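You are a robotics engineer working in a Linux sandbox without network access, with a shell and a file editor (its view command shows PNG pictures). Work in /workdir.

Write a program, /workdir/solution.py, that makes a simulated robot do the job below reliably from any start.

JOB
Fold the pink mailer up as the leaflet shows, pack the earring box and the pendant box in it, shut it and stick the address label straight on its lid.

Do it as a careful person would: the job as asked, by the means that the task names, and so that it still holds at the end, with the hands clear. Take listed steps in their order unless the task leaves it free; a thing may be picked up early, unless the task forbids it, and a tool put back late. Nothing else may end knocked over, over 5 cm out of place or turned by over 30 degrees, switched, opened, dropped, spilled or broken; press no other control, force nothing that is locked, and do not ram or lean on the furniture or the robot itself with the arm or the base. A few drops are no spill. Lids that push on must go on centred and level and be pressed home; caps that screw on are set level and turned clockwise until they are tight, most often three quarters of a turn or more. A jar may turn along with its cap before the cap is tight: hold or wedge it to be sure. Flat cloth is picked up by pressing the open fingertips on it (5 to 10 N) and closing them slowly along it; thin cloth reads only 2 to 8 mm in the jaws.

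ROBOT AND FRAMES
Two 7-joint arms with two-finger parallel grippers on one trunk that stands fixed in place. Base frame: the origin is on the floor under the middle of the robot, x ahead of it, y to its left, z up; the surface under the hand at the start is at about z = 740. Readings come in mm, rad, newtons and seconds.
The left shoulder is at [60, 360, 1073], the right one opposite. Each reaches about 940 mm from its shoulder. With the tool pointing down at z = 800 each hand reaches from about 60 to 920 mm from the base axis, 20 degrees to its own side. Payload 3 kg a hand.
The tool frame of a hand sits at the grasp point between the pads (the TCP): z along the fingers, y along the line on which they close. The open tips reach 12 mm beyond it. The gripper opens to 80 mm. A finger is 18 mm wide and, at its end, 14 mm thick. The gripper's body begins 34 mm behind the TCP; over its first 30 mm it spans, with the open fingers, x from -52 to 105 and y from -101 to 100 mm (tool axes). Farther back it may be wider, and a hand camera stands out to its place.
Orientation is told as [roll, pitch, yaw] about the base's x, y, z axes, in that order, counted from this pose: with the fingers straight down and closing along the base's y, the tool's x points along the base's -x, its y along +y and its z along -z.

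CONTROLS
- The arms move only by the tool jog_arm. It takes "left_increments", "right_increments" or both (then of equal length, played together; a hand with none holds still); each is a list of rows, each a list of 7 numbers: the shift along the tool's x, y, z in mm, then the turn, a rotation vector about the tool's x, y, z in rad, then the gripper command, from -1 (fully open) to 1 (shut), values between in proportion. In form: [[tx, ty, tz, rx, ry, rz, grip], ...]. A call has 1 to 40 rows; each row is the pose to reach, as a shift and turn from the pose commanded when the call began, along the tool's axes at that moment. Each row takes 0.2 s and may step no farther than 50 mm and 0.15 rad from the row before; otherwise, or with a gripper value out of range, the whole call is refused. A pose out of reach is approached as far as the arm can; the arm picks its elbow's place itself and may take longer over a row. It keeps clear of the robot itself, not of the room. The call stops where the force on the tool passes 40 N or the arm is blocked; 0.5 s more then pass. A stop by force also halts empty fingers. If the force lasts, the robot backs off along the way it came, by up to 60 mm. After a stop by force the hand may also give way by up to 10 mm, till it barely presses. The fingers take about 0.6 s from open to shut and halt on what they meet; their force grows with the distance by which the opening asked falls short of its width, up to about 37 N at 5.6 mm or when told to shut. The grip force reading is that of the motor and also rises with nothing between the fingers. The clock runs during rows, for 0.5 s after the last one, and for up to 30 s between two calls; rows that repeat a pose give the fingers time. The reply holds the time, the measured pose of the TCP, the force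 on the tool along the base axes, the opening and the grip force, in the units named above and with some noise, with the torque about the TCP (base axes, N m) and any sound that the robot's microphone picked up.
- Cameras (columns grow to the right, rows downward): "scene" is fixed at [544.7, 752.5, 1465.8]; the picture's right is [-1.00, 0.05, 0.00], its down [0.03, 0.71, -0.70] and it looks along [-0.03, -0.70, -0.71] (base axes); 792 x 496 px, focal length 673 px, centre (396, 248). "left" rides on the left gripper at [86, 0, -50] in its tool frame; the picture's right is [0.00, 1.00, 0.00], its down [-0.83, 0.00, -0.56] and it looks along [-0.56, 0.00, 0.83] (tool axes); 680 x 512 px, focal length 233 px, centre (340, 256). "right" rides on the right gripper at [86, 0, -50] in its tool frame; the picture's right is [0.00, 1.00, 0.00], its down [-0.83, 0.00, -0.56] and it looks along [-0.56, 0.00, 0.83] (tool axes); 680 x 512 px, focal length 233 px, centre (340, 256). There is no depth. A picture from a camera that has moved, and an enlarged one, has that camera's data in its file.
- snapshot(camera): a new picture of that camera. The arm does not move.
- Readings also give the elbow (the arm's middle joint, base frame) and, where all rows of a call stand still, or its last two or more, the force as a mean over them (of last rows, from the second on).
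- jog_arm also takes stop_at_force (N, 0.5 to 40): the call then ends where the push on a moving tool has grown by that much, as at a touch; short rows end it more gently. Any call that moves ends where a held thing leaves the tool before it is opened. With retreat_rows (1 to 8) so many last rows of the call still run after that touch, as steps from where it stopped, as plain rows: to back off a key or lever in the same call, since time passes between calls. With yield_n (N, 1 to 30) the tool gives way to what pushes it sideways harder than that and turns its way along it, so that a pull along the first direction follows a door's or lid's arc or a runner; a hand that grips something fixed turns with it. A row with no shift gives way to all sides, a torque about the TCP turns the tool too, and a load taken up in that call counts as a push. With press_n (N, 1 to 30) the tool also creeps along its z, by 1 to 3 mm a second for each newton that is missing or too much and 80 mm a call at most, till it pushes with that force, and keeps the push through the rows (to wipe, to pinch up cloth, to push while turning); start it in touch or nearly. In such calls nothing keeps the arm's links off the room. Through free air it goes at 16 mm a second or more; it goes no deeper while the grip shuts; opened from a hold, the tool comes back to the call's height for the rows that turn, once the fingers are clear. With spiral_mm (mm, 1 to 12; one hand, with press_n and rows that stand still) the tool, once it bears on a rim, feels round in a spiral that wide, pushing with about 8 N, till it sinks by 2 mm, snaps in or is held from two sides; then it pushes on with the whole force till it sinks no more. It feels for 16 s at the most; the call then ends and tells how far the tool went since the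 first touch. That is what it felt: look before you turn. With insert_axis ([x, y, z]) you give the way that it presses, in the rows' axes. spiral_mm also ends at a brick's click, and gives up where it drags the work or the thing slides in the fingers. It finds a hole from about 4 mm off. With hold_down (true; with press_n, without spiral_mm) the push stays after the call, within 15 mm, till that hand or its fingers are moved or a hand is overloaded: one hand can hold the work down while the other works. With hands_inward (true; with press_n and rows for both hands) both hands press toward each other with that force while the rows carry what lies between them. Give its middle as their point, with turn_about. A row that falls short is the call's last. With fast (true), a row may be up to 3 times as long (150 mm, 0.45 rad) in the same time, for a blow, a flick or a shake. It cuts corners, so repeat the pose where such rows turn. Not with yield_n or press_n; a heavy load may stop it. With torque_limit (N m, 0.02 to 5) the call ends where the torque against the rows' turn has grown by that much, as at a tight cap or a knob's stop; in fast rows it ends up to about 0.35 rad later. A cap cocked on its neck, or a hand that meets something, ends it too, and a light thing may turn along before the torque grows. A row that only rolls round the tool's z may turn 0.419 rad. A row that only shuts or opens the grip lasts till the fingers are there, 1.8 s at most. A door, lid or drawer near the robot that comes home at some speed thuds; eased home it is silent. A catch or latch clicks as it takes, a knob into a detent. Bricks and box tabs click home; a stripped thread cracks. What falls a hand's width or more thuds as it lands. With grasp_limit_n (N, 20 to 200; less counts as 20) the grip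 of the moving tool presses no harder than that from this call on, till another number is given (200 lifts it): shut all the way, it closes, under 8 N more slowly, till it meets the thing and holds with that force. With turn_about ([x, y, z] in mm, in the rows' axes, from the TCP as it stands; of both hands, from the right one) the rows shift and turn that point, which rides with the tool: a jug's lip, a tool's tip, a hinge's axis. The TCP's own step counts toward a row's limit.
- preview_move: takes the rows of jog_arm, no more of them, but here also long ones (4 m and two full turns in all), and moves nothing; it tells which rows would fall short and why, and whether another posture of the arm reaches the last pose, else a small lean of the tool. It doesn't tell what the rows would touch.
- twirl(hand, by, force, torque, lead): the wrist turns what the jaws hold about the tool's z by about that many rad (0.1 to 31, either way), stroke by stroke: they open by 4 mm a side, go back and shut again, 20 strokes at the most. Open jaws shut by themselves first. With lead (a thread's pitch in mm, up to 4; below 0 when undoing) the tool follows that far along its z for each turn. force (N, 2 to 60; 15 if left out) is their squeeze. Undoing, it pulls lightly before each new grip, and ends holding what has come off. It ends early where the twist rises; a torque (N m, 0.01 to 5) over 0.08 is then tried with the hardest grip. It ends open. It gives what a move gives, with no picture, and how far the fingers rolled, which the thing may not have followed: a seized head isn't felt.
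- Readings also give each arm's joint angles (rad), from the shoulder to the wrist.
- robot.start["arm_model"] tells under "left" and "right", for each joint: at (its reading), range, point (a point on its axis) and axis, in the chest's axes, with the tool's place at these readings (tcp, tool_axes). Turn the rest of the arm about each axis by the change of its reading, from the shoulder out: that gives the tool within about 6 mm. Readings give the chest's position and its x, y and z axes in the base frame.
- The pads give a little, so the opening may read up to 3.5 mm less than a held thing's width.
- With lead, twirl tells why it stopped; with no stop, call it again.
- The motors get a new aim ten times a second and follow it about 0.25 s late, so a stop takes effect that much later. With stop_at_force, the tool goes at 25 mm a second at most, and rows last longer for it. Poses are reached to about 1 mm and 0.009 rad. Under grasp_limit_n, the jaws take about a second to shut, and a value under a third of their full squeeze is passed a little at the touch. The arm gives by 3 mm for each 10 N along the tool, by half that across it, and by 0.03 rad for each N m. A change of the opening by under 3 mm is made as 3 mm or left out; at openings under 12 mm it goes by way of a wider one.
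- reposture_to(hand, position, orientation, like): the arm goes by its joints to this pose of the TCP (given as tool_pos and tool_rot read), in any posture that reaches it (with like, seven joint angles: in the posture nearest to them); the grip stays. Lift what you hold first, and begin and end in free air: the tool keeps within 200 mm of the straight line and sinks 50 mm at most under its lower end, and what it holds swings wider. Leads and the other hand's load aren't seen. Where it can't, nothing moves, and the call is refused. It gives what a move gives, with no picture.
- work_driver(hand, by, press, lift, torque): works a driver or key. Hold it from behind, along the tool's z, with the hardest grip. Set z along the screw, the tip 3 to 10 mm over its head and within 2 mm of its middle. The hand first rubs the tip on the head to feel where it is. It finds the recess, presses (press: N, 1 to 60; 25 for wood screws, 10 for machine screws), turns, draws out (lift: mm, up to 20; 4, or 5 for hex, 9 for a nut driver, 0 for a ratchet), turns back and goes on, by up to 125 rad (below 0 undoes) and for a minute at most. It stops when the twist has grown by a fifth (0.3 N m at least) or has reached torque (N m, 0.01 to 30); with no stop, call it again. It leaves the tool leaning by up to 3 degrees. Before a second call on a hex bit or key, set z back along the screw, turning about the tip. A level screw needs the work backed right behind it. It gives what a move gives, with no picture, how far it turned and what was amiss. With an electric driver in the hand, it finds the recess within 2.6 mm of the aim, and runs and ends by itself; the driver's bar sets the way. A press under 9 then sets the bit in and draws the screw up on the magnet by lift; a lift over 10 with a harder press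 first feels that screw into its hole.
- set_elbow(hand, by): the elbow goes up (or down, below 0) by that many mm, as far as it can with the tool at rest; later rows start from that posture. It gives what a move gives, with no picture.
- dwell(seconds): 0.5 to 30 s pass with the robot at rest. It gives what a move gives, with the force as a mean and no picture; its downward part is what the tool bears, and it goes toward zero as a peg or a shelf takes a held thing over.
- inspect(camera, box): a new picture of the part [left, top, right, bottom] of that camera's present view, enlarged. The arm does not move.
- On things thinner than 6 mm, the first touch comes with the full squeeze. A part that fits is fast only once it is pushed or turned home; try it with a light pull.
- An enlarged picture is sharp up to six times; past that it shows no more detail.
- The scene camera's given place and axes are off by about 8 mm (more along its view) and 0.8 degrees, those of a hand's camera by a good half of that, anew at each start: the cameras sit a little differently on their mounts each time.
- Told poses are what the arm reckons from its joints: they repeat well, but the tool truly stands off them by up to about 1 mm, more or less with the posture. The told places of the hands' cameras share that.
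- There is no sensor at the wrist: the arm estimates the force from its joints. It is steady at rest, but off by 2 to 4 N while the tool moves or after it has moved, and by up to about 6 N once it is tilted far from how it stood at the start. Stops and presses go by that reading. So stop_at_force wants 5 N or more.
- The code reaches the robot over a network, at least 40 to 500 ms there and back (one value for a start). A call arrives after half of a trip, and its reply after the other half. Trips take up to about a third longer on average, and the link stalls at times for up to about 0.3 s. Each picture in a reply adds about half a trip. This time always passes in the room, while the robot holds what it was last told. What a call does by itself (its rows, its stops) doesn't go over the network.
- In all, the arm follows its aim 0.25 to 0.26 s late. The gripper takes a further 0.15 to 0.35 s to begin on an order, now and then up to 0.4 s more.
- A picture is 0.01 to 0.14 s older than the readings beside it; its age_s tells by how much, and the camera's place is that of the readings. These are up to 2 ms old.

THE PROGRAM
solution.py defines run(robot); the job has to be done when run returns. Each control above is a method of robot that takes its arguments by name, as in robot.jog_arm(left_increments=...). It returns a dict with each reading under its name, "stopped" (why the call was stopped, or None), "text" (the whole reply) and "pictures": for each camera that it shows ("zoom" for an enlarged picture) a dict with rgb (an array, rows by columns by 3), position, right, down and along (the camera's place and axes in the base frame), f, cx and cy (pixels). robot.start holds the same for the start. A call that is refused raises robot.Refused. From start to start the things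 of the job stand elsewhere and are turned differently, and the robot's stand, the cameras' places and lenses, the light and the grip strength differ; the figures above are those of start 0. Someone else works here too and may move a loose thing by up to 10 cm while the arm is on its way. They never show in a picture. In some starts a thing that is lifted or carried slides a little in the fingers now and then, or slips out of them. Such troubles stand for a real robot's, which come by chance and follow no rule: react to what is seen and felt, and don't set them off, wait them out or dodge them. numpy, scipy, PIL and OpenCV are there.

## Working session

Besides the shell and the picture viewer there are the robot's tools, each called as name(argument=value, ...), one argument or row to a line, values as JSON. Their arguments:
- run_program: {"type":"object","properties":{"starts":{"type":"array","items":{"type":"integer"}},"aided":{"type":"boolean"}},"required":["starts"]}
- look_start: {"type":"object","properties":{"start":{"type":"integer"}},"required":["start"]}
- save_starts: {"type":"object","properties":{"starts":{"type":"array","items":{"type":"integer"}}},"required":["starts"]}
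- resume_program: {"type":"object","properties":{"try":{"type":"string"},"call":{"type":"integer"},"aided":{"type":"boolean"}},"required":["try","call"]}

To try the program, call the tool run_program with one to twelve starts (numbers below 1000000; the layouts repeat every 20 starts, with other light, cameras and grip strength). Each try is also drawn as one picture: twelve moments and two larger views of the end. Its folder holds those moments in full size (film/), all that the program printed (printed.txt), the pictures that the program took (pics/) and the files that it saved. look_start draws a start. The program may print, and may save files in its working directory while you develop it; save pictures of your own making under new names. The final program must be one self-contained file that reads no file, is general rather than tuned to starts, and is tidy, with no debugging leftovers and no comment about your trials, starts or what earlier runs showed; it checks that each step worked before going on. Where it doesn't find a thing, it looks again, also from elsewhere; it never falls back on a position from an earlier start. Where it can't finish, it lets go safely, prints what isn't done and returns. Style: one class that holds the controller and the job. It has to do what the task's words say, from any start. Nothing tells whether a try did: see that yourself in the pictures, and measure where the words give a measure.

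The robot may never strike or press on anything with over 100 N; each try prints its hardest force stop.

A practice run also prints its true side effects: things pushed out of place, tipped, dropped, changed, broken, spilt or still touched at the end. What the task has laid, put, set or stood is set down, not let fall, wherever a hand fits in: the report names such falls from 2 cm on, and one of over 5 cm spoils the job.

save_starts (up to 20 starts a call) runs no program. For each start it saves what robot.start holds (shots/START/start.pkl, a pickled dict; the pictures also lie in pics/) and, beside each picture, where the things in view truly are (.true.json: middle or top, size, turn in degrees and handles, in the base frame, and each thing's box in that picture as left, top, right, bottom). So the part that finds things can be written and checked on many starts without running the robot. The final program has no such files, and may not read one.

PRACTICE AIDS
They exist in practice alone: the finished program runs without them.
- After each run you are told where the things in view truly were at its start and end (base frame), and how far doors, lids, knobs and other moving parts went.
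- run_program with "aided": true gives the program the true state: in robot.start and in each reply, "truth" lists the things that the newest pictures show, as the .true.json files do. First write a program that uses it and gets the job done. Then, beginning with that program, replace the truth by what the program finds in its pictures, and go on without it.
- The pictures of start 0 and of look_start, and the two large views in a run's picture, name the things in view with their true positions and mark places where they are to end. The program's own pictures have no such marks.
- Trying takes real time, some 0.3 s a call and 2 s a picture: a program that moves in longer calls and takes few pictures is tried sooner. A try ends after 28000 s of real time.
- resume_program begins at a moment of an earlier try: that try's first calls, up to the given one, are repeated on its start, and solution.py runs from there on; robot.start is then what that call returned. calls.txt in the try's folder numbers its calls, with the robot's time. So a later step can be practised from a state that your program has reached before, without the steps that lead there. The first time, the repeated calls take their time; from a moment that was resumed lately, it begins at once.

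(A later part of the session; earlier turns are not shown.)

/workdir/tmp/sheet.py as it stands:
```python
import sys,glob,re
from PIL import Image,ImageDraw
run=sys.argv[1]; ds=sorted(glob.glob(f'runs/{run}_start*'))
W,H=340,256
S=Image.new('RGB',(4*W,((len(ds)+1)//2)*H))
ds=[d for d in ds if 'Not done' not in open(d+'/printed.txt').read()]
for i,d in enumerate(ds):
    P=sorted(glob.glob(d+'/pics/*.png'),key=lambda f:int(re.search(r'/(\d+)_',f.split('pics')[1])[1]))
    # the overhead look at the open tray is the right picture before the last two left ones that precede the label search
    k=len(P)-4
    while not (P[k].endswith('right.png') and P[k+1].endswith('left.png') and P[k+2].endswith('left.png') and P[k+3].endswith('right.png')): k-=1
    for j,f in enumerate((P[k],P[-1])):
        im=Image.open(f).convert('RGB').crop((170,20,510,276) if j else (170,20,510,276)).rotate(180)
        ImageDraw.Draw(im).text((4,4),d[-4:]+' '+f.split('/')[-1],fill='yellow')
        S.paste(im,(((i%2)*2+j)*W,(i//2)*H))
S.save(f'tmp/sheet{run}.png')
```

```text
truly, parts that move: pink mailer left inner wall turns from 90 (shut) to 0 (open) degrees: 0 at the start, 0 to 108.6 on the way, 90.2 at the end; pink mailer right inner wall turns from 90 (shut) to 0 (open) degrees: 0 at the start, 0 to 108.3 on the way, 91 at the end; pink mailer right wall top turns from 90 (shut) to 0 (open) degrees: 0 at the start, -0.2 to 99.4 on the way, 88.3 at the end; pink mailer left wall top turns from 90 (shut) to 0 (open) degrees: 0 at the start, -0.1 to 97.8 on the way, 89.1 at the end; pink mailer right outer wall turns from 90 (shut) to 0 (open) degrees: -0 at the start, -0 to 90.5 on the way, 89.5 at the end; pink mailer right back ear turns from 90 (shut) to 0 (open) degrees: 0 at the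 start, 0 to 146.9 on the way, 89.5 at the end; pink mailer left back ear turns from 90 (shut) to 0 (open) degrees: 0 at the start, 0 to 149.7 on the way, 89.5 at the end; pink mailer left outer wall turns from 90 (shut) to 0 (open) degrees: -0 at the start, -0 to 90.4 on the way, 89.5 at the end
The mailer is folded, packed, shut and labelled.

start 4013: the program ran to its end; ended at 1027 s after 509 calls; force stops 1, the hardest at 40 N; side effects: none; picture: runs/130_start4013/film.png
truly, at the start (base frame, mm): pink mailer middle [505.0, 15.0, 741.0], turned -96.0 degrees; earring box middle [524.0, 349.0, 760.0], turned -100.0 degrees; pink mailer inside top [509.0, 15.0, 743.0], turned -96.0 degrees; pendant box middle [633.0, 329.0, 760.0], turned -100.0 degrees; address label middle [504.0, -332.0, 815.0], turned -61.0 degrees; pink mailer right outer wall middle [494.0, -98.0, 741.0], turned to -0.0 degrees (shut 90.0, open 0.0); pink mailer right wall top middle [491.0, -132.0, 741.0], turned to 0.0 degrees (shut 90.0, open 0.0); pink mailer right inner wall middle [488.0, -165.0, 741.0], turned to 0.0 degrees (shut 90.0, open 0.0); pink mailer right back ear middle [578.0, -96.0, 741.0], turned to 0.0 degrees (shut 90.0, open 0.0); pink mailer right front ear middle [412.0, -80.0, 741.0], turned to -0.0 degrees (shut 90.0, open 0.0); pink mailer back wall middle [589.0, 7.0, 741.0], turned to -0.0 degrees (shut 90.0, open 0.0); label feeder middle [541.0, -311.0, 777.0], turned -61.0 degrees; pink mailer right lid wing middle [663.0, -95.0, 741.0], turned to 0.0 degrees (shut 90.0, open 0.0); pink mailer front wall middle [421.0, 23.0, 741.0], turned to 0.0 degrees (shut 90.0, open 0.0); order board middle [583.0, 338.0, 745.0],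 turned -100.0 degrees; pink mailer lid middle [672.0, -1.0, 741.0], turned to -0.0 degrees (shut 90.0, open 0.0)
truly, at the end (base frame, mm): address label middle [516.0, 12.0, 802.0], turned -91.0 degrees; label feeder middle [541.0, -311.0, 777.0], turned -61.0 degrees; order board middle [583.0, 338.0, 745.0], turned -100.0 degrees; pink mailer left wall top middle [519.0, 113.0, 803.0], turned to 87.7 degrees (shut 90.0, open 0.0); pink mailer left outer wall middle [519.0, 117.0, 772.0], turned to 89.5 degrees (shut 90.0, open 0.0); pink mailer left inner wall middle [519.0, 109.0, 773.0], turned to 91.6 degrees (shut 90.0, open 0.0); pink mailer right wall top middle [516.0, -47.0, 803.0], turned to 88.5 degrees (shut 90.0, open 0.0); pink mailer lid middle [518.0, 33.0, 800.0], turned to 91.5 degrees (shut 90.0, open 0.0); pink mailer right outer wall middle [516.0, -50.0, 772.0], turned to 89.5 degrees (shut 90.0, open 0.0); pink mailer right inner wall middle [516.0, -43.0, 773.0], turned to 90.8 degrees (shut 90.0, open 0.0); pink mailer right lid wing middle [518.0, -38.0, 778.0], turned to 91.9 degrees (shut 90.0, open 0.0); pink mailer front wall middle [463.0, 34.0, 772.0], turned to 89.4 degrees (shut 90.0, open 0.0); pink mailer tuck flap middle [466.0, 34.0, 771.0], turned to 88.1 degrees (shut 90.0, open 0.0); pink mailer back wall middle [571.0, 32.0, 772.0], turned to 91.0 degrees (shut 90.0, open 0.0)
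truly, parts that move: pink mailer right outer wall turns from 90 (shut) to 0 (open) degrees: -0 at the start, -0 to 90.4 on the way, 89.5 at the end; pink mailer right wall top turns from 90 (shut) to 0 (open) degrees: 0 at the start, -0.2 to 99.3 on the way, 88.5 at the end; pink mailer right inner wall turns from 90 (shut) to 0 (open) degrees: 0 at the start, -0.1 to 103 on the way, 90.8 at the end; pink mailer right back ear turns from 90 (shut) to 0 (open) degrees: 0 at the start, 0 to 146.5 on the way, 89.5 at the end; pink mailer right front ear turns from 90 (shut) to 0 (open) degrees: -0 at the start, -27.9 to 146.4 on the way, 89.5 at the end; pink mailer back wall turns from 90 (shut) to 0 (open) degrees: -0 at the start, -0 to 91.3 on the way, 91 at the end; pink mailer right lid wing turns from 90 (shut) to 0 (open) degrees: 0 at the start, 0 to 155.9 on the way, 91.9 at the end; pink mailer front wall turns from 90 (shut) to 0 (open) degrees: 0 at the start, 0 to 147 on the way, 89.4 at the end
The mailer is folded, packed, shut and labelled.

start 4014: the program ran to its end; ended at 957 s after 499 calls; force stops 1, the hardest at 40 N; side effects: none; picture: runs/130_start4014/film.png
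truly, at the start (base frame, mm): pink mailer middle [511.0, -32.0, 741.0], turned -104.0 degrees; earring box middle [495.0, 351.0, 760.0], turned -103.0 degrees; pink mailer inside top [515.0, -33.0, 743.0], turned -104.0 degrees; pendant box middle [602.0, 326.0, 760.0], turned -103.0 degrees; address label middle [538.0, -307.0, 815.0], turned -100.0 degrees; pink mailer right lid wing middle [651.0, -164.0, 741.0], turned to 0.0 degrees (shut 90.0, open 0.0); pink mailer right back ear middle [567.0, -153.0, 741.0], turned to 0.0 degrees (shut 90.0, open 0.0); pink mailer lid middle [673.0, -73.0, 741.0], turned to -0.0 degrees (shut 90.0, open 0.0); pink mailer back wall middle [593.0, -53.0, 741.0], turned to -0.0 degrees (shut 90.0, open 0.0); label feeder middle [580.0, -314.0, 777.0], turned -100.0 degrees; pink mailer tuck flap middle [750.0, -92.0, 741.0], turned to -0.0 degrees (shut 90.0, open 0.0); pink mailer right outer wall middle [483.0, -143.0, 741.0], turned to -0.0 degrees (shut 90.0, open 0.0); pink mailer right wall top middle [475.0, -176.0, 741.0], turned to 0.0 degrees (shut 90.0, open 0.0); pink mailer left lid wing middle [697.0, 19.0, 741.0], turned to 0.0 degrees (shut 90.0, open 0.0); pink mailer right inner wall middle [467.0, -208.0, 741.0], turned to 0.0 degrees (shut 90.0, open 0.0); pink mailer left inner wall middle [555.0, 143.0, 741.0], turned to 0.0 degrees (shut 90.0, open 0.0)
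truly, at the end (base frame, mm): address label middle [518.0, 12.0, 802.0], turned -90.0 degrees; label feeder middle [580.0, -314.0, 777.0], turned -100.0 degrees; order board middle [553.0, 337.0, 745.0], turned -103.0 degrees; pink mailer left wall top middle [521.0, 113.0, 803.0], turned to 88.8 degrees (shut 90.0, open 0.0); pink mailer left outer wall middle [521.0, 117.0, 772.0], turned to 89.5 degrees (shut 90.0, open 0.0); pink mailer left inner wall middle [521.0, 110.0, 773.0], turned to 90.5 degrees (shut 90.0, open 0.0); pink mailer left lid wing middle [522.0, 104.0, 778.0], turned to 93.3 degrees (shut 90.0, open 0.0); pink mailer right wall top middle [520.0, -47.0, 803.0], turned to 88.1 degrees (shut 90.0, open 0.0); pink mailer lid middle [521.0, 33.0, 800.0], turned to 91.5 degrees (shut 90.0, open 0.0); pink mailer right outer wall middle [520.0, -50.0, 772.0], turned to 89.5 degrees (shut 90.0, open 0.0); pink mailer right inner wall middle [520.0, -43.0, 773.0], turned to 91.2 degrees (shut 90.0, open 0.0); pink mailer right lid wing middle [521.0, -38.0, 778.0], turned to 90.9 degrees (shut 90.0, open 0.0); pink mailer front wall middle [466.0, 33.0, 772.0], turned to 89.4 degrees (shut 90.0, open 0.0); pink mailer tuck flap middle [469.0, 33.0, 771.0], turned to 88.1 degrees (shut 90.0, open 0.0); pink mailer back wall middle [574.0, 33.0, 772.0], turned to 91.0 degrees (shut 90.0, open 0.0)
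truly, parts that move: pink mailer right lid wing turns from 90 (shut) to 0 (open) degrees: 0 at the start, 0 to 154.5 on the way, 90.9 at the end; pink mailer right back ear turns from 90 (shut) to 0 (open) degrees: 0 at the start, 0 to 143.9 on the way, 89.5 at the end; pink mailer lid turns from 90 (shut) to 0 (open) degrees: -0 at the start, -1.7 to 91.5 on the way, 91.5 at the end; pink mailer back wall turns from 90 (shut) to 0 (open) degrees: -0 at the start, -0 to 91.3 on the way, 91 at the end; pink mailer tuck flap turns from 90 (shut) to 0 (open) degrees: -0 at the start, -0 to 116.4 on the way, 88.1 at the end; pink mailer right outer wall turns from 90 (shut) to 0 (open) degrees: -0 at the start, -0 to 90.5 on the way, 89.5 at the end; pink mailer right wall top turns from 90 (shut) to 0 (open) degrees: 0 at the start, -0.1 to 99 on the way, 88.1 at the end; pink mailer left lid wing turns from 90 (shut) to 0 (open) degrees: 0 at the start, -0.1 to 158.9 on the way, 93.3 at the end
The mailer is folded, packed, shut and labelled.

start 4015: the program ran to its end; ended at 977 s after 504 calls; force stops 1, the hardest at 40 N; side effects: none; picture: runs/130_start4015/film.png
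truly, at the start (base frame, mm): pink mailer middle [510.0, -29.0, 741.0], turned -100.0 degrees; earring box middle [483.0, 326.0, 760.0], turned -99.0 degrees; pink mailer inside top [514.0, -30.0, 743.0], turned -100.0 degrees; pendant box middle [591.0, 309.0, 760.0], turned -99.0 degrees; address label middle [560.0, -311.0, 815.0], turned -105.0 degrees; label feeder middle [601.0, -322.0, 777.0], turned -105.0 degrees; pink mailer right lid wing middle [659.0, -151.0, 741.0], turned to 0.0 degrees (shut 90.0, open 0.0); pink mailer right back ear middle [574.0, -146.0, 741.0], turned to 0.0 degrees (shut 90.0, open 0.0); pink mailer right inner wall middle [478.0, -208.0, 741.0], turned to 0.0 degrees (shut 90.0, open 0.0); pink mailer right wall top middle [484.0, -175.0, 741.0], turned to 0.0 degrees (shut 90.0, open 0.0); pink mailer right outer wall middle [490.0, -142.0, 741.0], turned to -0.0 degrees (shut 90.0, open 0.0); pink mailer left inner wall middle [541.0, 149.0, 741.0], turned to 0.0 degrees (shut 90.0, open 0.0); pink mailer lid middle [675.0, -58.0, 741.0], turned to -0.0 degrees (shut 90.0, open 0.0); order board middle [542.0, 316.0, 745.0], turned -99.0 degrees; pink mailer left wall top middle [535.0, 116.0, 741.0], turned to 0.0 degrees (shut 90.0, open 0.0); pink mailer back wall middle [593.0, -44.0, 741.0], turned to -0.0 degrees (shut 90.0, open 0.0)
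truly, at the end (base frame, mm): address label middle [520.0, 9.0, 802.0], turned -91.0 degrees; label feeder middle [602.0, -321.0, 777.0], turned -105.0 degrees; order board middle [542.0, 316.0, 745.0], turned -99.0 degrees; pink mailer left wall top middle [523.0, 111.0, 803.0], turned to 87.7 degrees (shut 90.0, open 0.0); pink mailer left outer wall middle [523.0, 115.0, 772.0], turned to 89.5 degrees (shut 90.0, open 0.0); pink mailer left inner wall middle [523.0, 108.0, 773.0], turned to 91.7 degrees (shut 90.0, open 0.0); pink mailer right wall top middle [521.0, -49.0, 803.0], turned to 88.5 degrees (shut 90.0, open 0.0); pink mailer lid middle [522.0, 31.0, 800.0], turned to 91.5 degrees (shut 90.0, open 0.0); pink mailer right outer wall middle [521.0, -52.0, 772.0], turned to 89.5 degrees (shut 90.0, open 0.0); pink mailer right inner wall middle [521.0, -45.0, 773.0], turned to 90.9 degrees (shut 90.0, open 0.0); pink mailer right lid wing middle [522.0, -41.0, 778.0], turned to 90.6 degrees (shut 90.0, open 0.0); pink mailer front wall middle [468.0, 32.0, 772.0], turned to 89.4 degrees (shut 90.0, open 0.0); pink mailer back wall middle [575.0, 31.0, 772.0], turned to 91.0 degrees (shut 90.0, open 0.0); black jar lid middle [660.0, 590.0, 747.0], turned 90.0 degrees
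truly, parts that move: pink mailer right lid wing turns from 90 (shut) to 0 (open) degrees: 0 at the start, 0 to 154.2 on the way, 90.6 at the end; pink mailer right back ear turns from 90 (shut) to 0 (open) degrees: 0 at the start, 0 to 144.5 on the way, 89.5 at the end; pink mailer right inner wall turns from 90 (shut) to 0 (open) degrees: 0 at the start, 0 to 107.2 on the way, 90.9 at the end; pink mailer right wall top turns from 90 (shut) to 0 (open) degrees: 0 at the start, -0.2 to 99.3 on the way, 88.5 at the end; pink mailer right outer wall turns from 90 (shut) to 0 (open) degrees: -0 at the start, -0 to 90.4 on the way, 89.5 at the end; pink mailer left inner wall turns from 90 (shut) to 0 (open) degrees: 0 at the start, 0 to 110.6 on the way, 91.7 at the end; pink mailer lid turns from 90 (shut) to 0 (open) degrees: -0 at the start, -1.5 to 91.5 on the way, 91.5 at the end; pink mailer left wall top turns from 90 (shut) to 0 (open) degrees: 0 at the start, -0.1 to 98.9 on the way, 87.7 at the end
The mailer is folded, packed, shut and labelled.

start 4016: the program ran to its end; ended at 1076 s after 496 calls; force stops 0; side effects: none; picture: runs/130_start4016/film.png
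truly, at the start (base frame, mm): pink mailer middle [473.0, -6.0, 741.0], turned -65.0 degrees; earring box middle [489.0, 330.0, 760.0], turned -86.0 degrees; pink mailer inside top [476.0, -4.0, 743.0], turned -65.0 degrees; pendant box middle [599.0, 338.0, 760.0], turned -86.0 degrees; address label middle [543.0, -299.0, 815.0], turned -102.0 degrees; label feeder middle [585.0, -308.0, 777.0], turned -102.0 degrees; pink mailer right inner wall middle [548.0, -171.0, 741.0], turned to 0.0 degrees (shut 90.0, open 0.0); pink mailer right wall top middle [535.0, -140.0, 741.0], turned to 0.0 degrees (shut 90.0, open 0.0); pink mailer right outer wall middle [520.0, -110.0, 741.0], turned to -0.0 degrees (shut 90.0, open 0.0); pink mailer right back ear middle [591.0, -65.0, 741.0], turned to 0.0 degrees (shut 90.0, open 0.0); pink mailer right front ear middle [441.0, -135.0, 741.0], turned to -0.0 degrees (shut 90.0, open 0.0); order board middle [549.0, 334.0, 745.0], turned -86.0 degrees; pink mailer right lid wing middle [664.0, -22.0, 741.0], turned to 0.0 degrees (shut 90.0, open 0.0); pink mailer left inner wall middle [397.0, 158.0, 741.0], turned to 0.0 degrees (shut 90.0, open 0.0); pink mailer left back ear middle [505.0, 123.0, 741.0], turned to 0.0 degrees (shut 90.0, open 0.0); pink mailer back wall middle [549.0, 29.0, 741.0], turned to -0.0 degrees (shut 90.0, open 0.0)
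truly, at the end (base frame, mm): address label middle [519.0, 8.0, 802.0], turned -90.0 degrees; label feeder middle [585.0, -308.0, 777.0], turned -102.0 degrees; order board middle [549.0, 334.0, 745.0], turned -86.0 degrees; pink mailer left wall top middle [522.0, 110.0, 803.0], turned to 88.1 degrees (shut 90.0, open 0.0); pink mailer left outer wall middle [522.0, 113.0, 772.0], turned to 89.5 degrees (shut 90.0, open 0.0); pink mailer left inner wall middle [522.0, 106.0, 773.0], turned to 91.2 degrees (shut 90.0, open 0.0); pink mailer left lid wing middle [523.0, 100.0, 778.0], turned to 94.8 degrees (shut 90.0, open 0.0); pink mailer right wall top middle [521.0, -51.0, 803.0], turned to 88.1 degrees (shut 90.0, open 0.0); pink mailer right outer wall middle [521.0, -54.0, 772.0], turned to 89.5 degrees (shut 90.0, open 0.0); pink mailer lid middle [522.0, 29.0, 800.0], turned to 91.5 degrees (shut 90.0, open 0.0); pink mailer right inner wall middle [521.0, -47.0, 773.0], turned to 91.3 degrees (shut 90.0, open 0.0); pink mailer right lid wing middle [522.0, -42.0, 778.0], turned to 91.4 degrees (shut 90.0, open 0.0); pink mailer front wall middle [467.0, 30.0, 772.0], turned to 89.4 degrees (shut 90.0, open 0.0); pink mailer tuck flap middle [470.0, 30.0, 771.0], turned to 88.1 degrees (shut 90.0, open 0.0); pink mailer back wall middle [575.0, 29.0, 772.0], turned to 91.0 degrees (shut 90.0, open 0.0)
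truly, parts that move: pink mailer right inner wall turns from 90 (shut) to 0 (open) degrees: 0 at the start, 0 to 108.9 on the way, 91.3 at the end; pink mailer right wall top turns from 90 (shut) to 0 (open) degrees: 0 at the start, -0.1 to 99.3 on the way, 88.1 at the end; pink mailer right outer wall turns from 90 (shut) to 0 (open) degrees: -0 at the start, -0 to 90.4 on the way, 89.5 at the end; pink mailer right back ear turns from 90 (shut) to 0 (open) degrees: 0 at the start, 0 to 144.6 on the way, 89.5 at the end; pink mailer right front ear turns from 90 (shut) to 0 (open) degrees: -0 at the start, -29.2 to 147.3 on the way, 89.5 at the end; pink mailer right lid wing turns from 90 (shut) to 0 (open) degrees: 0 at the start, 0 to 154.9 on the way, 91.4 at the end; pink mailer left inner wall turns from 90 (shut) to 0 (open) degrees: 0 at the start, 0 to 108.9 on the way, 91.2 at the end; pink mailer left back ear turns from 90 (shut) to 0 (open) degrees: 0 at the start, 0 to 151.1 on the way, 89.5 at the end
The mailer is folded, packed, shut and labelled.

start 4017: the program ran to its end; ended at 997 s after 495 calls; force stops 0; side effects: none; picture: runs/130_start4017/film.png
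truly, at the start (base frame, mm): pink mailer middle [478.0, -8.0, 741.0], turned -93.0 degrees; earring box middle [499.0, 317.0, 760.0], turned -87.0 degrees; pink mailer inside top [482.0, -8.0, 743.0], turned -93.0 degrees; pendant box middle [609.0, 323.0, 760.0], turned -87.0 degrees; address label middle [530.0, -325.0, 815.0], turned -87.0 degrees; pink mailer right wall top middle [472.0, -156.0, 741.0], turned to 0.0 degrees (shut 90.0, open 0.0); pink mailer right outer wall middle [473.0, -122.0, 741.0], turned to -0.0 degrees (shut 90.0, open 0.0); pink mailer right inner wall middle [470.0, -189.0, 741.0], turned to 0.0 degrees (shut 90.0, open 0.0); pink mailer right back ear middle [557.0, -116.0, 741.0], turned to 0.0 degrees (shut 90.0, open 0.0); order board middle [559.0, 320.0, 745.0], turned -87.0 degrees; pink mailer right front ear middle [390.0, -108.0, 741.0], turned to -0.0 degrees (shut 90.0, open 0.0); label feeder middle [572.0, -324.0, 777.0], turned -87.0 degrees; pink mailer left inner wall middle [486.0, 173.0, 741.0], turned to 0.0 degrees (shut 90.0, open 0.0); pink mailer right lid wing middle [642.0, -110.0, 741.0], turned to 0.0 degrees (shut 90.0, open 0.0); pink mailer back wall middle [563.0, -12.0, 741.0], turned to -0.0 degrees (shut 90.0, open 0.0); pink mailer left wall top middle [485.0, 139.0, 741.0], turned to 0.0 degrees (shut 90.0, open 0.0)
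truly, at the end (base frame, mm): address label middle [520.0, 4.0, 802.0], turned -89.0 degrees; label feeder middle [572.0, -324.0, 777.0], turned -88.0 degrees; order board middle [559.0, 320.0, 745.0], turned -87.0 degrees; pink mailer left wall top middle [520.0, 106.0, 803.0], turned to 87.7 degrees (shut 90.0, open 0.0); pink mailer left outer wall middle [520.0, 110.0, 772.0], turned to 89.5 degrees (shut 90.0, open 0.0); pink mailer left inner wall middle [520.0, 102.0, 773.0], turned to 91.6 degrees (shut 90.0, open 0.0); pink mailer left lid wing middle [522.0, 96.0, 778.0], turned to 94.3 degrees (shut 90.0, open 0.0); pink mailer right wall top middle [522.0, -54.0, 803.0], turned to 88.0 degrees (shut 90.0, open 0.0); pink mailer right outer wall middle [522.0, -57.0, 772.0], turned to 89.5 degrees (shut 90.0, open 0.0); pink mailer right inner wall middle [522.0, -50.0, 773.0], turned to 91.3 degrees (shut 90.0, open 0.0); pink mailer right lid wing middle [523.0, -46.0, 778.0], turned to 90.6 degrees (shut 90.0, open 0.0); pink mailer lid middle [522.0, 26.0, 800.0], turned to 91.5 degrees (shut 90.0, open 0.0); pink mailer front wall middle [467.0, 25.0, 772.0], turned to 89.4 degrees (shut 90.0, open 0.0); pink mailer tuck flap middle [470.0, 25.0, 771.0], turned to 88.1 degrees (shut 90.0, open 0.0); pink mailer back wall middle [575.0, 27.0, 772.0], turned to 91.0 degrees (shut 90.0, open 0.0)
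truly, parts that move: pink mailer right wall top turns from 90 (shut) to 0 (open) degrees: 0 at the start, -0.2 to 99 on the way, 88 at the end; pink mailer right outer wall turns from 90 (shut) to 0 (open) degrees: -0 at the start, -0 to 90.5 on the way, 89.5 at the end; pink mailer right inner wall turns from 90 (shut) to 0 (open) degrees: 0 at the start, 0 to 109.3 on the way, 91.3 at the end; pink mailer right back ear turns from 90 (shut) to 0 (open) degrees: 0 at the start, 0 to 144.6 on the way, 89.5 at the end; pink mailer right front ear turns from 90 (shut) to 0 (open) degrees: -0 at the start, -28.5 to 147 on the way, 89.5 at the end; pink mailer left inner wall turns from 90 (shut) to 0 (open) degrees: 0 at the start, 0 to 107.7 on the way, 91.6 at the end; pink mailer right lid wing turns from 90 (shut) to 0 (open) degrees: 0 at the start, 0 to 154.2 on the way, 90.6 at the end; pink mailer back wall turns from 90 (shut) to 0 (open) degrees: -0 at the start, -0 to 91.3 on the way, 91 at the end
The mailer is folded, packed, shut and labelled.

start 4018: the program ran to its end; ended at 1070 s after 489 calls; force stops 0; side effects: none; picture: runs/130_start4018/film.png
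truly, at the start (base frame, mm): pink mailer middle [510.0, 23.0, 741.0], turned -113.0 degrees; earring box middle [504.0, 337.0, 760.0], turned -97.0 degrees; pink mailer inside top [513.0, 21.0, 743.0], turned -113.0 degrees; pendant box middle [614.0, 324.0, 760.0], turned -97.0 degrees; address label middle [517.0, -332.0, 815.0], turned -77.0 degrees; pink mailer right back ear middle [545.0, -105.0, 741.0], turned to 0.0 degrees (shut 90.0, open 0.0); pink mailer right outer wall middle [465.0, -82.0, 741.0], turned to -0.0 degrees (shut 90.0, open 0.0); pink mailer right wall top middle [452.0, -113.0, 741.0], turned to 0.0 degrees (shut 90.0, open 0.0); pink mailer right inner wall middle [439.0, -144.0, 741.0], turned to 0.0 degrees (shut 90.0, open 0.0); pink mailer back wall middle [588.0, -10.0, 741.0], turned to -0.0 degrees (shut 90.0, open 0.0); pink mailer right lid wing middle [627.0, -130.0, 741.0], turned to 0.0 degrees (shut 90.0, open 0.0); pink mailer left front ear middle [474.0, 151.0, 741.0], turned to -0.0 degrees (shut 90.0, open 0.0); pink mailer left inner wall middle [581.0, 189.0, 741.0], turned to 0.0 degrees (shut 90.0, open 0.0); pink mailer left wall top middle [568.0, 159.0, 741.0], turned to 0.0 degrees (shut 90.0, open 0.0); pink mailer left outer wall middle [554.0, 128.0, 741.0], turned to -0.0 degrees (shut 90.0, open 0.0); order board middle [564.0, 330.0, 745.0], turned -97.0 degrees
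truly, at the end (base frame, mm): address label middle [519.0, 4.0, 802.0], turned -90.0 degrees; label feeder middle [559.0, -322.0, 777.0], turned -77.0 degrees; order board middle [564.0, 330.0, 745.0], turned -97.0 degrees; pink mailer left wall top middle [520.0, 106.0, 803.0], turned to 89.8 degrees (shut 90.0, open 0.0); pink mailer left outer wall middle [520.0, 109.0, 772.0], turned to 89.5 degrees (shut 90.0, open 0.0); pink mailer left lid wing middle [522.0, 97.0, 778.0], turned to 91.9 degrees (shut 90.0, open 0.0); pink mailer left inner wall middle [520.0, 102.0, 773.0], turned to 89.5 degrees (shut 90.0, open 0.0); pink mailer right wall top middle [521.0, -55.0, 803.0], turned to 88.1 degrees (shut 90.0, open 0.0); pink mailer right outer wall middle [521.0, -58.0, 772.0], turned to 89.5 degrees (shut 90.0, open 0.0); pink mailer right inner wall middle [521.0, -51.0, 773.0], turned to 91.2 degrees (shut 90.0, open 0.0); pink mailer right lid wing middle [522.0, -46.0, 778.0], turned to 90.9 degrees (shut 90.0, open 0.0); pink mailer lid middle [521.0, 26.0, 800.0], turned to 91.5 degrees (shut 90.0, open 0.0); pink mailer front wall middle [467.0, 25.0, 772.0], turned to 89.4 degrees (shut 90.0, open 0.0); pink mailer back wall middle [574.0, 26.0, 772.0], turned to 91.0 degrees (shut 90.0, open 0.0); black jar lid middle [660.0, 590.0, 747.0], turned 90.0 degrees
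truly, parts that move: pink mailer right back ear turns from 90 (shut) to 0 (open) degrees: 0 at the start, 0 to 145.1 on the way, 89.5 at the end; pink mailer right outer wall turns from 90 (shut) to 0 (open) degrees: -0 at the start, -0 to 90.4 on the way, 89.5 at the end; pink mailer right wall top turns from 90 (shut) to 0 (open) degrees: 0 at the start, -0.1 to 99.3 on the way, 88.1 at the end; pink mailer right inner wall turns from 90 (shut) to 0 (open) degrees: 0 at the start, 0 to 108.9 on the way, 91.2 at the end; pink mailer back wall turns from 90 (shut) to 0 (open) degrees: -0 at the start, -0 to 91.3 on the way, 91 at the end; pink mailer right lid wing turns from 90 (shut) to 0 (open) degrees: 0 at the start, 0 to 154.4 on the way, 90.9 at the end; pink mailer left front ear turns from 90 (shut) to 0 (open) degrees: -0 at the start, -28.5 to 147.1 on the way, 89.5 at the end; pink mailer left inner wall turns from 90 (shut) to 0 (open) degrees: 0 at the start, 0 to 108.5 on the way, 89.5 at the end
The mailer is folded, packed, shut and labelled.

start 4019: the program ran to its end; ended at 954 s after 503 calls; force stops 1, the hardest at 40 N; side effects: none; picture: runs/130_start4019/film.png
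truly, at the start (base frame, mm): pink mailer middle [487.0, 14.0, 741.0], turned -93.0 degrees; earring box middle [492.0, 302.0, 760.0], turned -78.0 degrees; pink mailer inside top [491.0, 14.0, 743.0], turned -93.0 degrees; pendant box middle [600.0, 326.0, 760.0], turned -78.0 degrees; address label middle [512.0, -291.0, 815.0], turned -103.0 degrees; order board middle [551.0, 315.0, 745.0], turned -78.0 degrees; pink mailer right back ear middle [564.0, -95.0, 741.0], turned to 0.0 degrees (shut 90.0, open 0.0); pink mailer right outer wall middle [481.0, -100.0, 741.0], turned to -0.0 degrees (shut 90.0, open 0.0); pink mailer right wall top middle [479.0, -134.0, 741.0], turned to 0.0 degrees (shut 90.0, open 0.0); pink mailer right inner wall middle [477.0, -167.0, 741.0], turned to 0.0 degrees (shut 90.0, open 0.0); pink mailer left inner wall middle [498.0, 195.0, 741.0], turned to 0.0 degrees (shut 90.0, open 0.0); pink mailer right lid wing middle [649.0, -90.0, 741.0], turned to 0.0 degrees (shut 90.0, open 0.0); pink mailer back wall middle [572.0, 9.0, 741.0], turned to -0.0 degrees (shut 90.0, open 0.0); pink mailer right front ear middle [398.0, -85.0, 741.0], turned to -0.0 degrees (shut 90.0, open 0.0); label feeder middle [554.0, -300.0, 777.0], turned -103.0 degrees; pink mailer left wall top middle [496.0, 162.0, 741.0], turned to 0.0 degrees (shut 90.0, open 0.0)
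truly, at the end (base frame, mm): address label middle [516.0, 6.0, 802.0], turned -89.0 degrees; label feeder middle [554.0, -300.0, 777.0], turned -103.0 degrees; order board middle [551.0, 315.0, 745.0], turned -78.0 degrees; pink mailer left wall top middle [518.0, 108.0, 803.0], turned to 88.6 degrees (shut 90.0, open 0.0); pink mailer left outer wall middle [518.0, 111.0, 772.0], turned to 89.5 degrees (shut 90.0, open 0.0); pink mailer left inner wall middle [518.0, 104.0, 773.0], turned to 90.7 degrees (shut 90.0, open 0.0); pink mailer left lid wing middle [519.0, 99.0, 778.0], turned to 92.5 degrees (shut 90.0, open 0.0); pink mailer right wall top middle [519.0, -53.0, 803.0], turned to 88.1 degrees (shut 90.0, open 0.0); pink mailer right outer wall middle [519.0, -56.0, 772.0], turned to 89.5 degrees (shut 90.0, open 0.0); pink mailer lid middle [519.0, 27.0, 800.0], turned to 91.5 degrees (shut 90.0, open 0.0); pink mailer right inner wall middle [519.0, -49.0, 773.0], turned to 91.2 degrees (shut 90.0, open 0.0); pink mailer right lid wing middle [520.0, -44.0, 778.0], turned to 92.2 degrees (shut 90.0, open 0.0); pink mailer front wall middle [464.0, 27.0, 772.0], turned to 89.4 degrees (shut 90.0, open 0.0); pink mailer tuck flap middle [467.0, 27.0, 771.0], turned to 88.1 degrees (shut 90.0, open 0.0); pink mailer back wall middle [572.0, 28.0, 772.0], turned to 91.0 degrees (shut 90.0, open 0.0)
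truly, parts that move: pink mailer right back ear turns from 90 (shut) to 0 (open) degrees: 0 at the start, 0 to 144.7 on the way, 89.5 at the end; pink mailer right outer wall turns from 90 (shut) to 0 (open) degrees: -0 at the start, -0 to 90.4 on the way, 89.5 at the end; pink mailer right wall top turns from 90 (shut) to 0 (open) degrees: 0 at the start, -0.2 to 99 on the way, 88.1 at the end; pink mailer right inner wall turns from 90 (shut) to 0 (open) degrees: 0 at the start, 0 to 109.2 on the way, 91.2 at the end; pink mailer left inner wall turns from 90 (shut) to 0 (open) degrees: 0 at the start, 0 to 106.7 on the way, 90.7 at the end; pink mailer right lid wing turns from 90 (shut) to 0 (open) degrees: 0 at the start, 0 to 157 on the way, 92.2 at the end; pink mailer back wall turns from 90 (shut) to 0 (open) degrees: -0 at the start, -0 to 91.3 on the way, 91 at the end; pink mailer right front ear turns from 90 (shut) to 0 (open) degrees: -0 at the start, -28.6 to 147.1 on the way, 89.5 at the end
The mailer is folded, packed, shut and labelled.
```

```bash
cd /workdir && python3 tmp/sheet.py 130; cat runs/130_*/printed.txt | sort | uniq -c; grep -h '^ STOP' runs/09[0-9]_*/log.txt runs/1[0-2][0-9]_*/log.txt 2>/dev/null | grep -v 'left the tool' | sed -E 's/^ STOP [0-9]+ //; s/:[0-9]+//g; s/row [0-9]+/row/; s/[0-9]+(\.[0-9]+)? N/N/g' | awk -F'|' '{print $2}' | sort | uniq -c | sort -rn | head; ls runs/09[0-9]_*/log.txt runs/1[0-2][0-9]_*/log.txt | wc -l; cmp solution.py tmp/final_v5.py; grep -nE "open\(|pickle|truth|print\(" solution.py
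```

```text
     10 The mailer is folded, packed, shut and labelled.
      3  follow,grip,exp,run
      3  follow,go,pick,pick_fallen
      2  follow,grip,squeeze_wall,lock_right_wall
      1  follow,settle,follow,follow
      1  follow,pick_fallen,fetch_fallen,pack
      1  follow,grip,squeeze_wall,lock_left_wall
      1  follow,go,squeeze_wall,lock_right_wall
      1  follow,go,press,squeeze_wall
49
661:                print("Not done:", "; ".join(name for name, *_ in steps[number:]))
663:        print("The mailer is folded, packed, shut and labelled.")
674:                print(f"Could not {name}: {trouble}")
1338:                    print(f"The {box['name']} lies in the mailer with its underside up.")
```

View /workdir/tmp/sheet130.png

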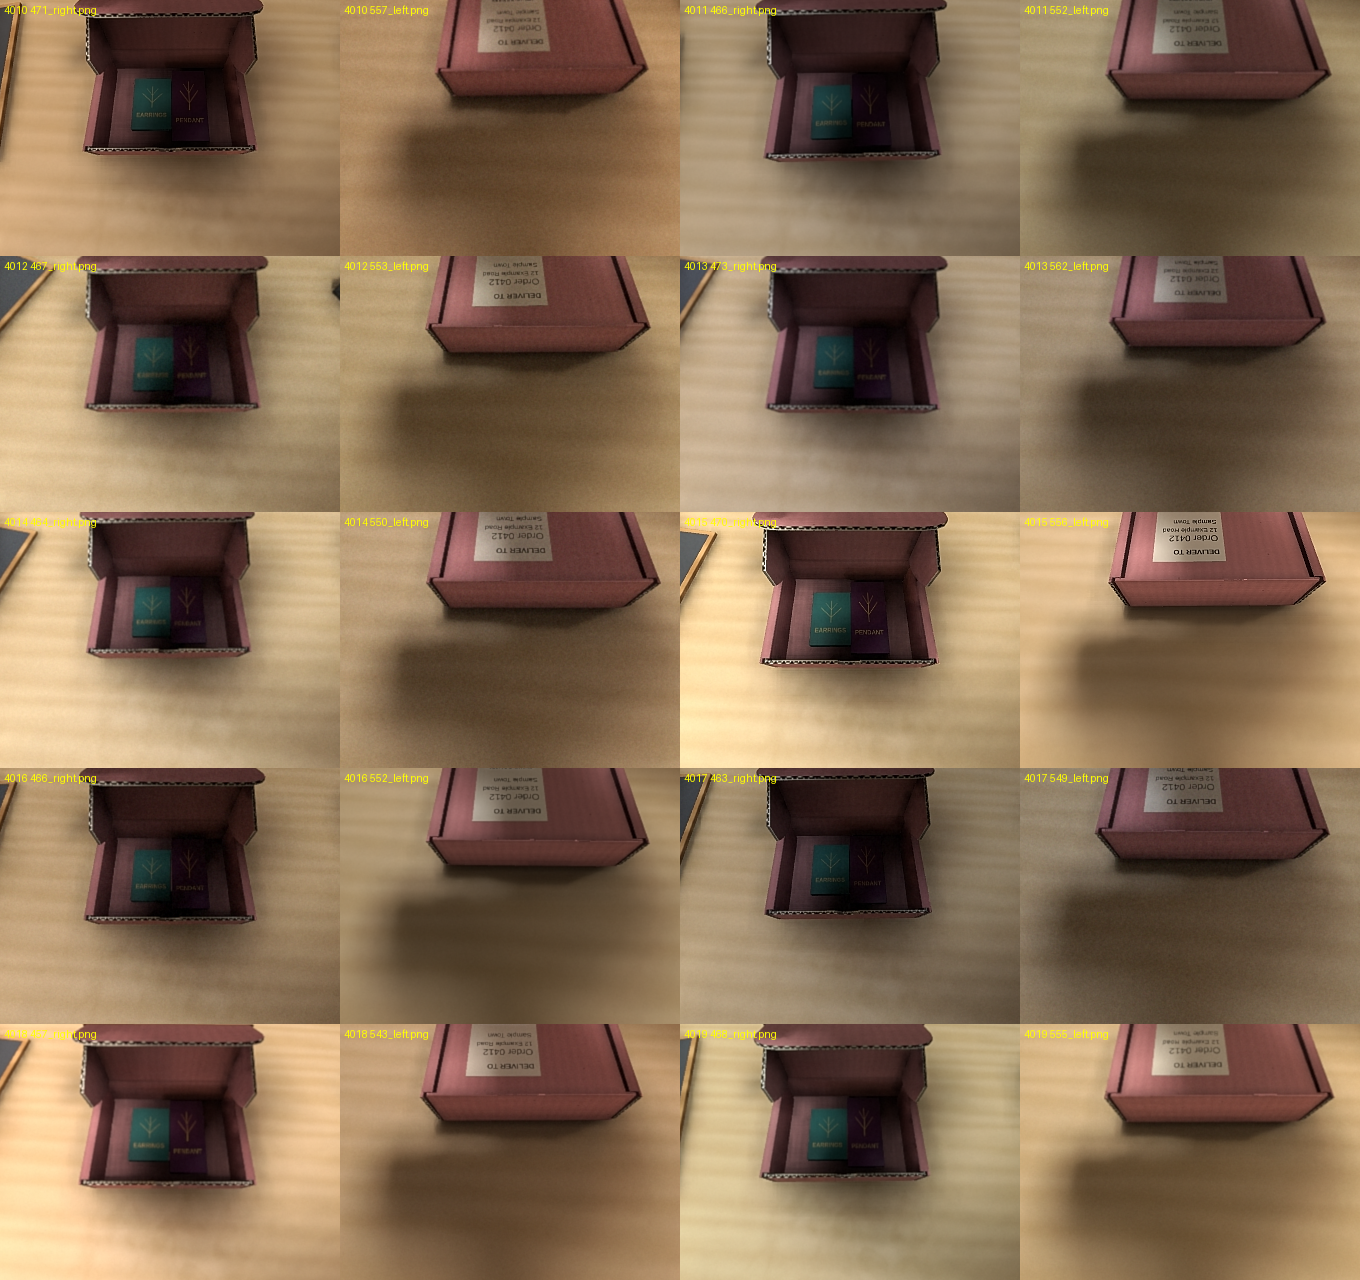

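View /workdir/runs/130_start4015/film.png

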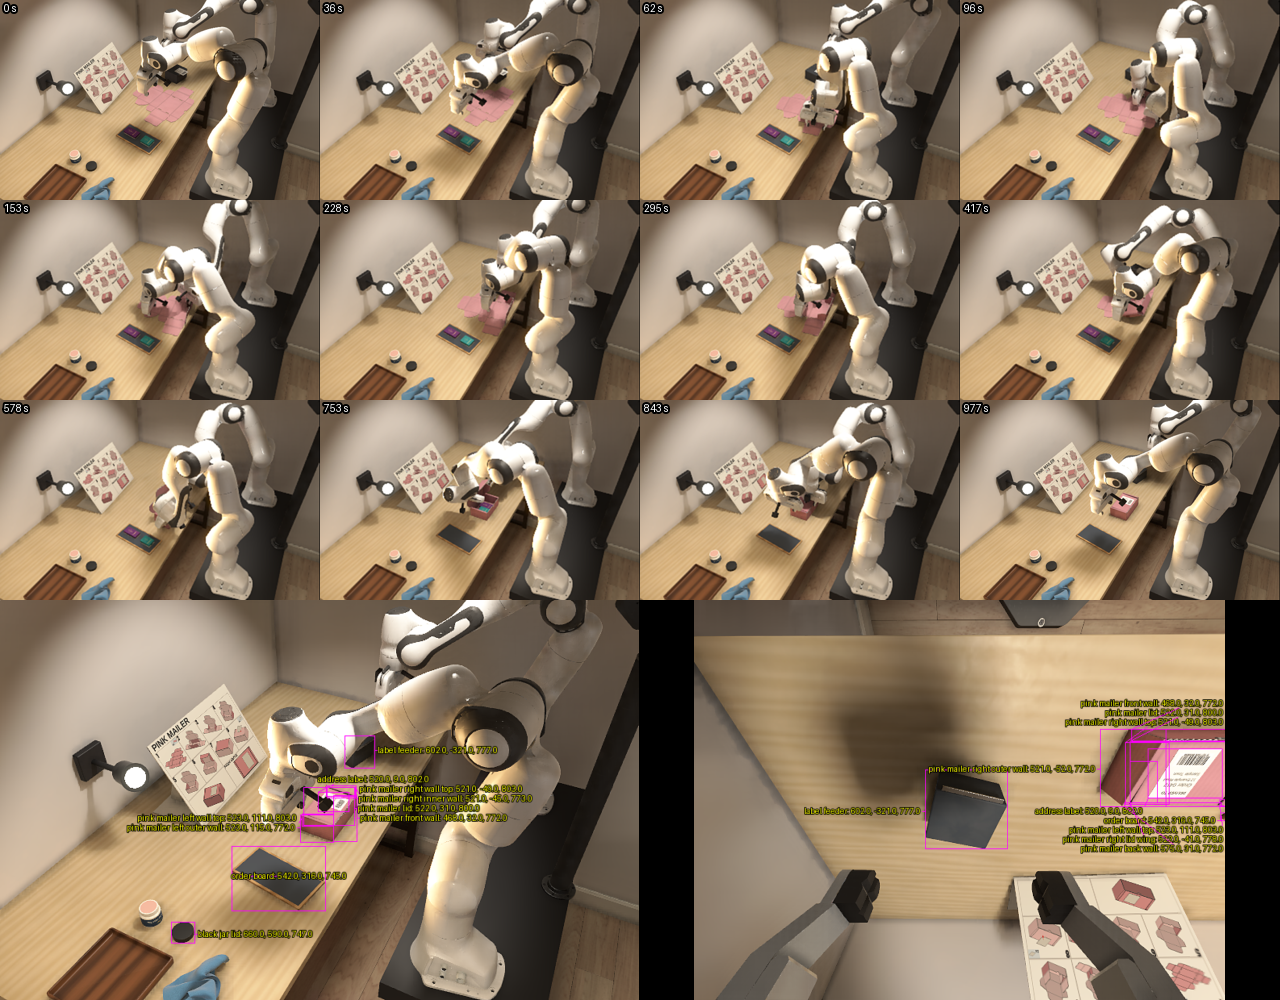

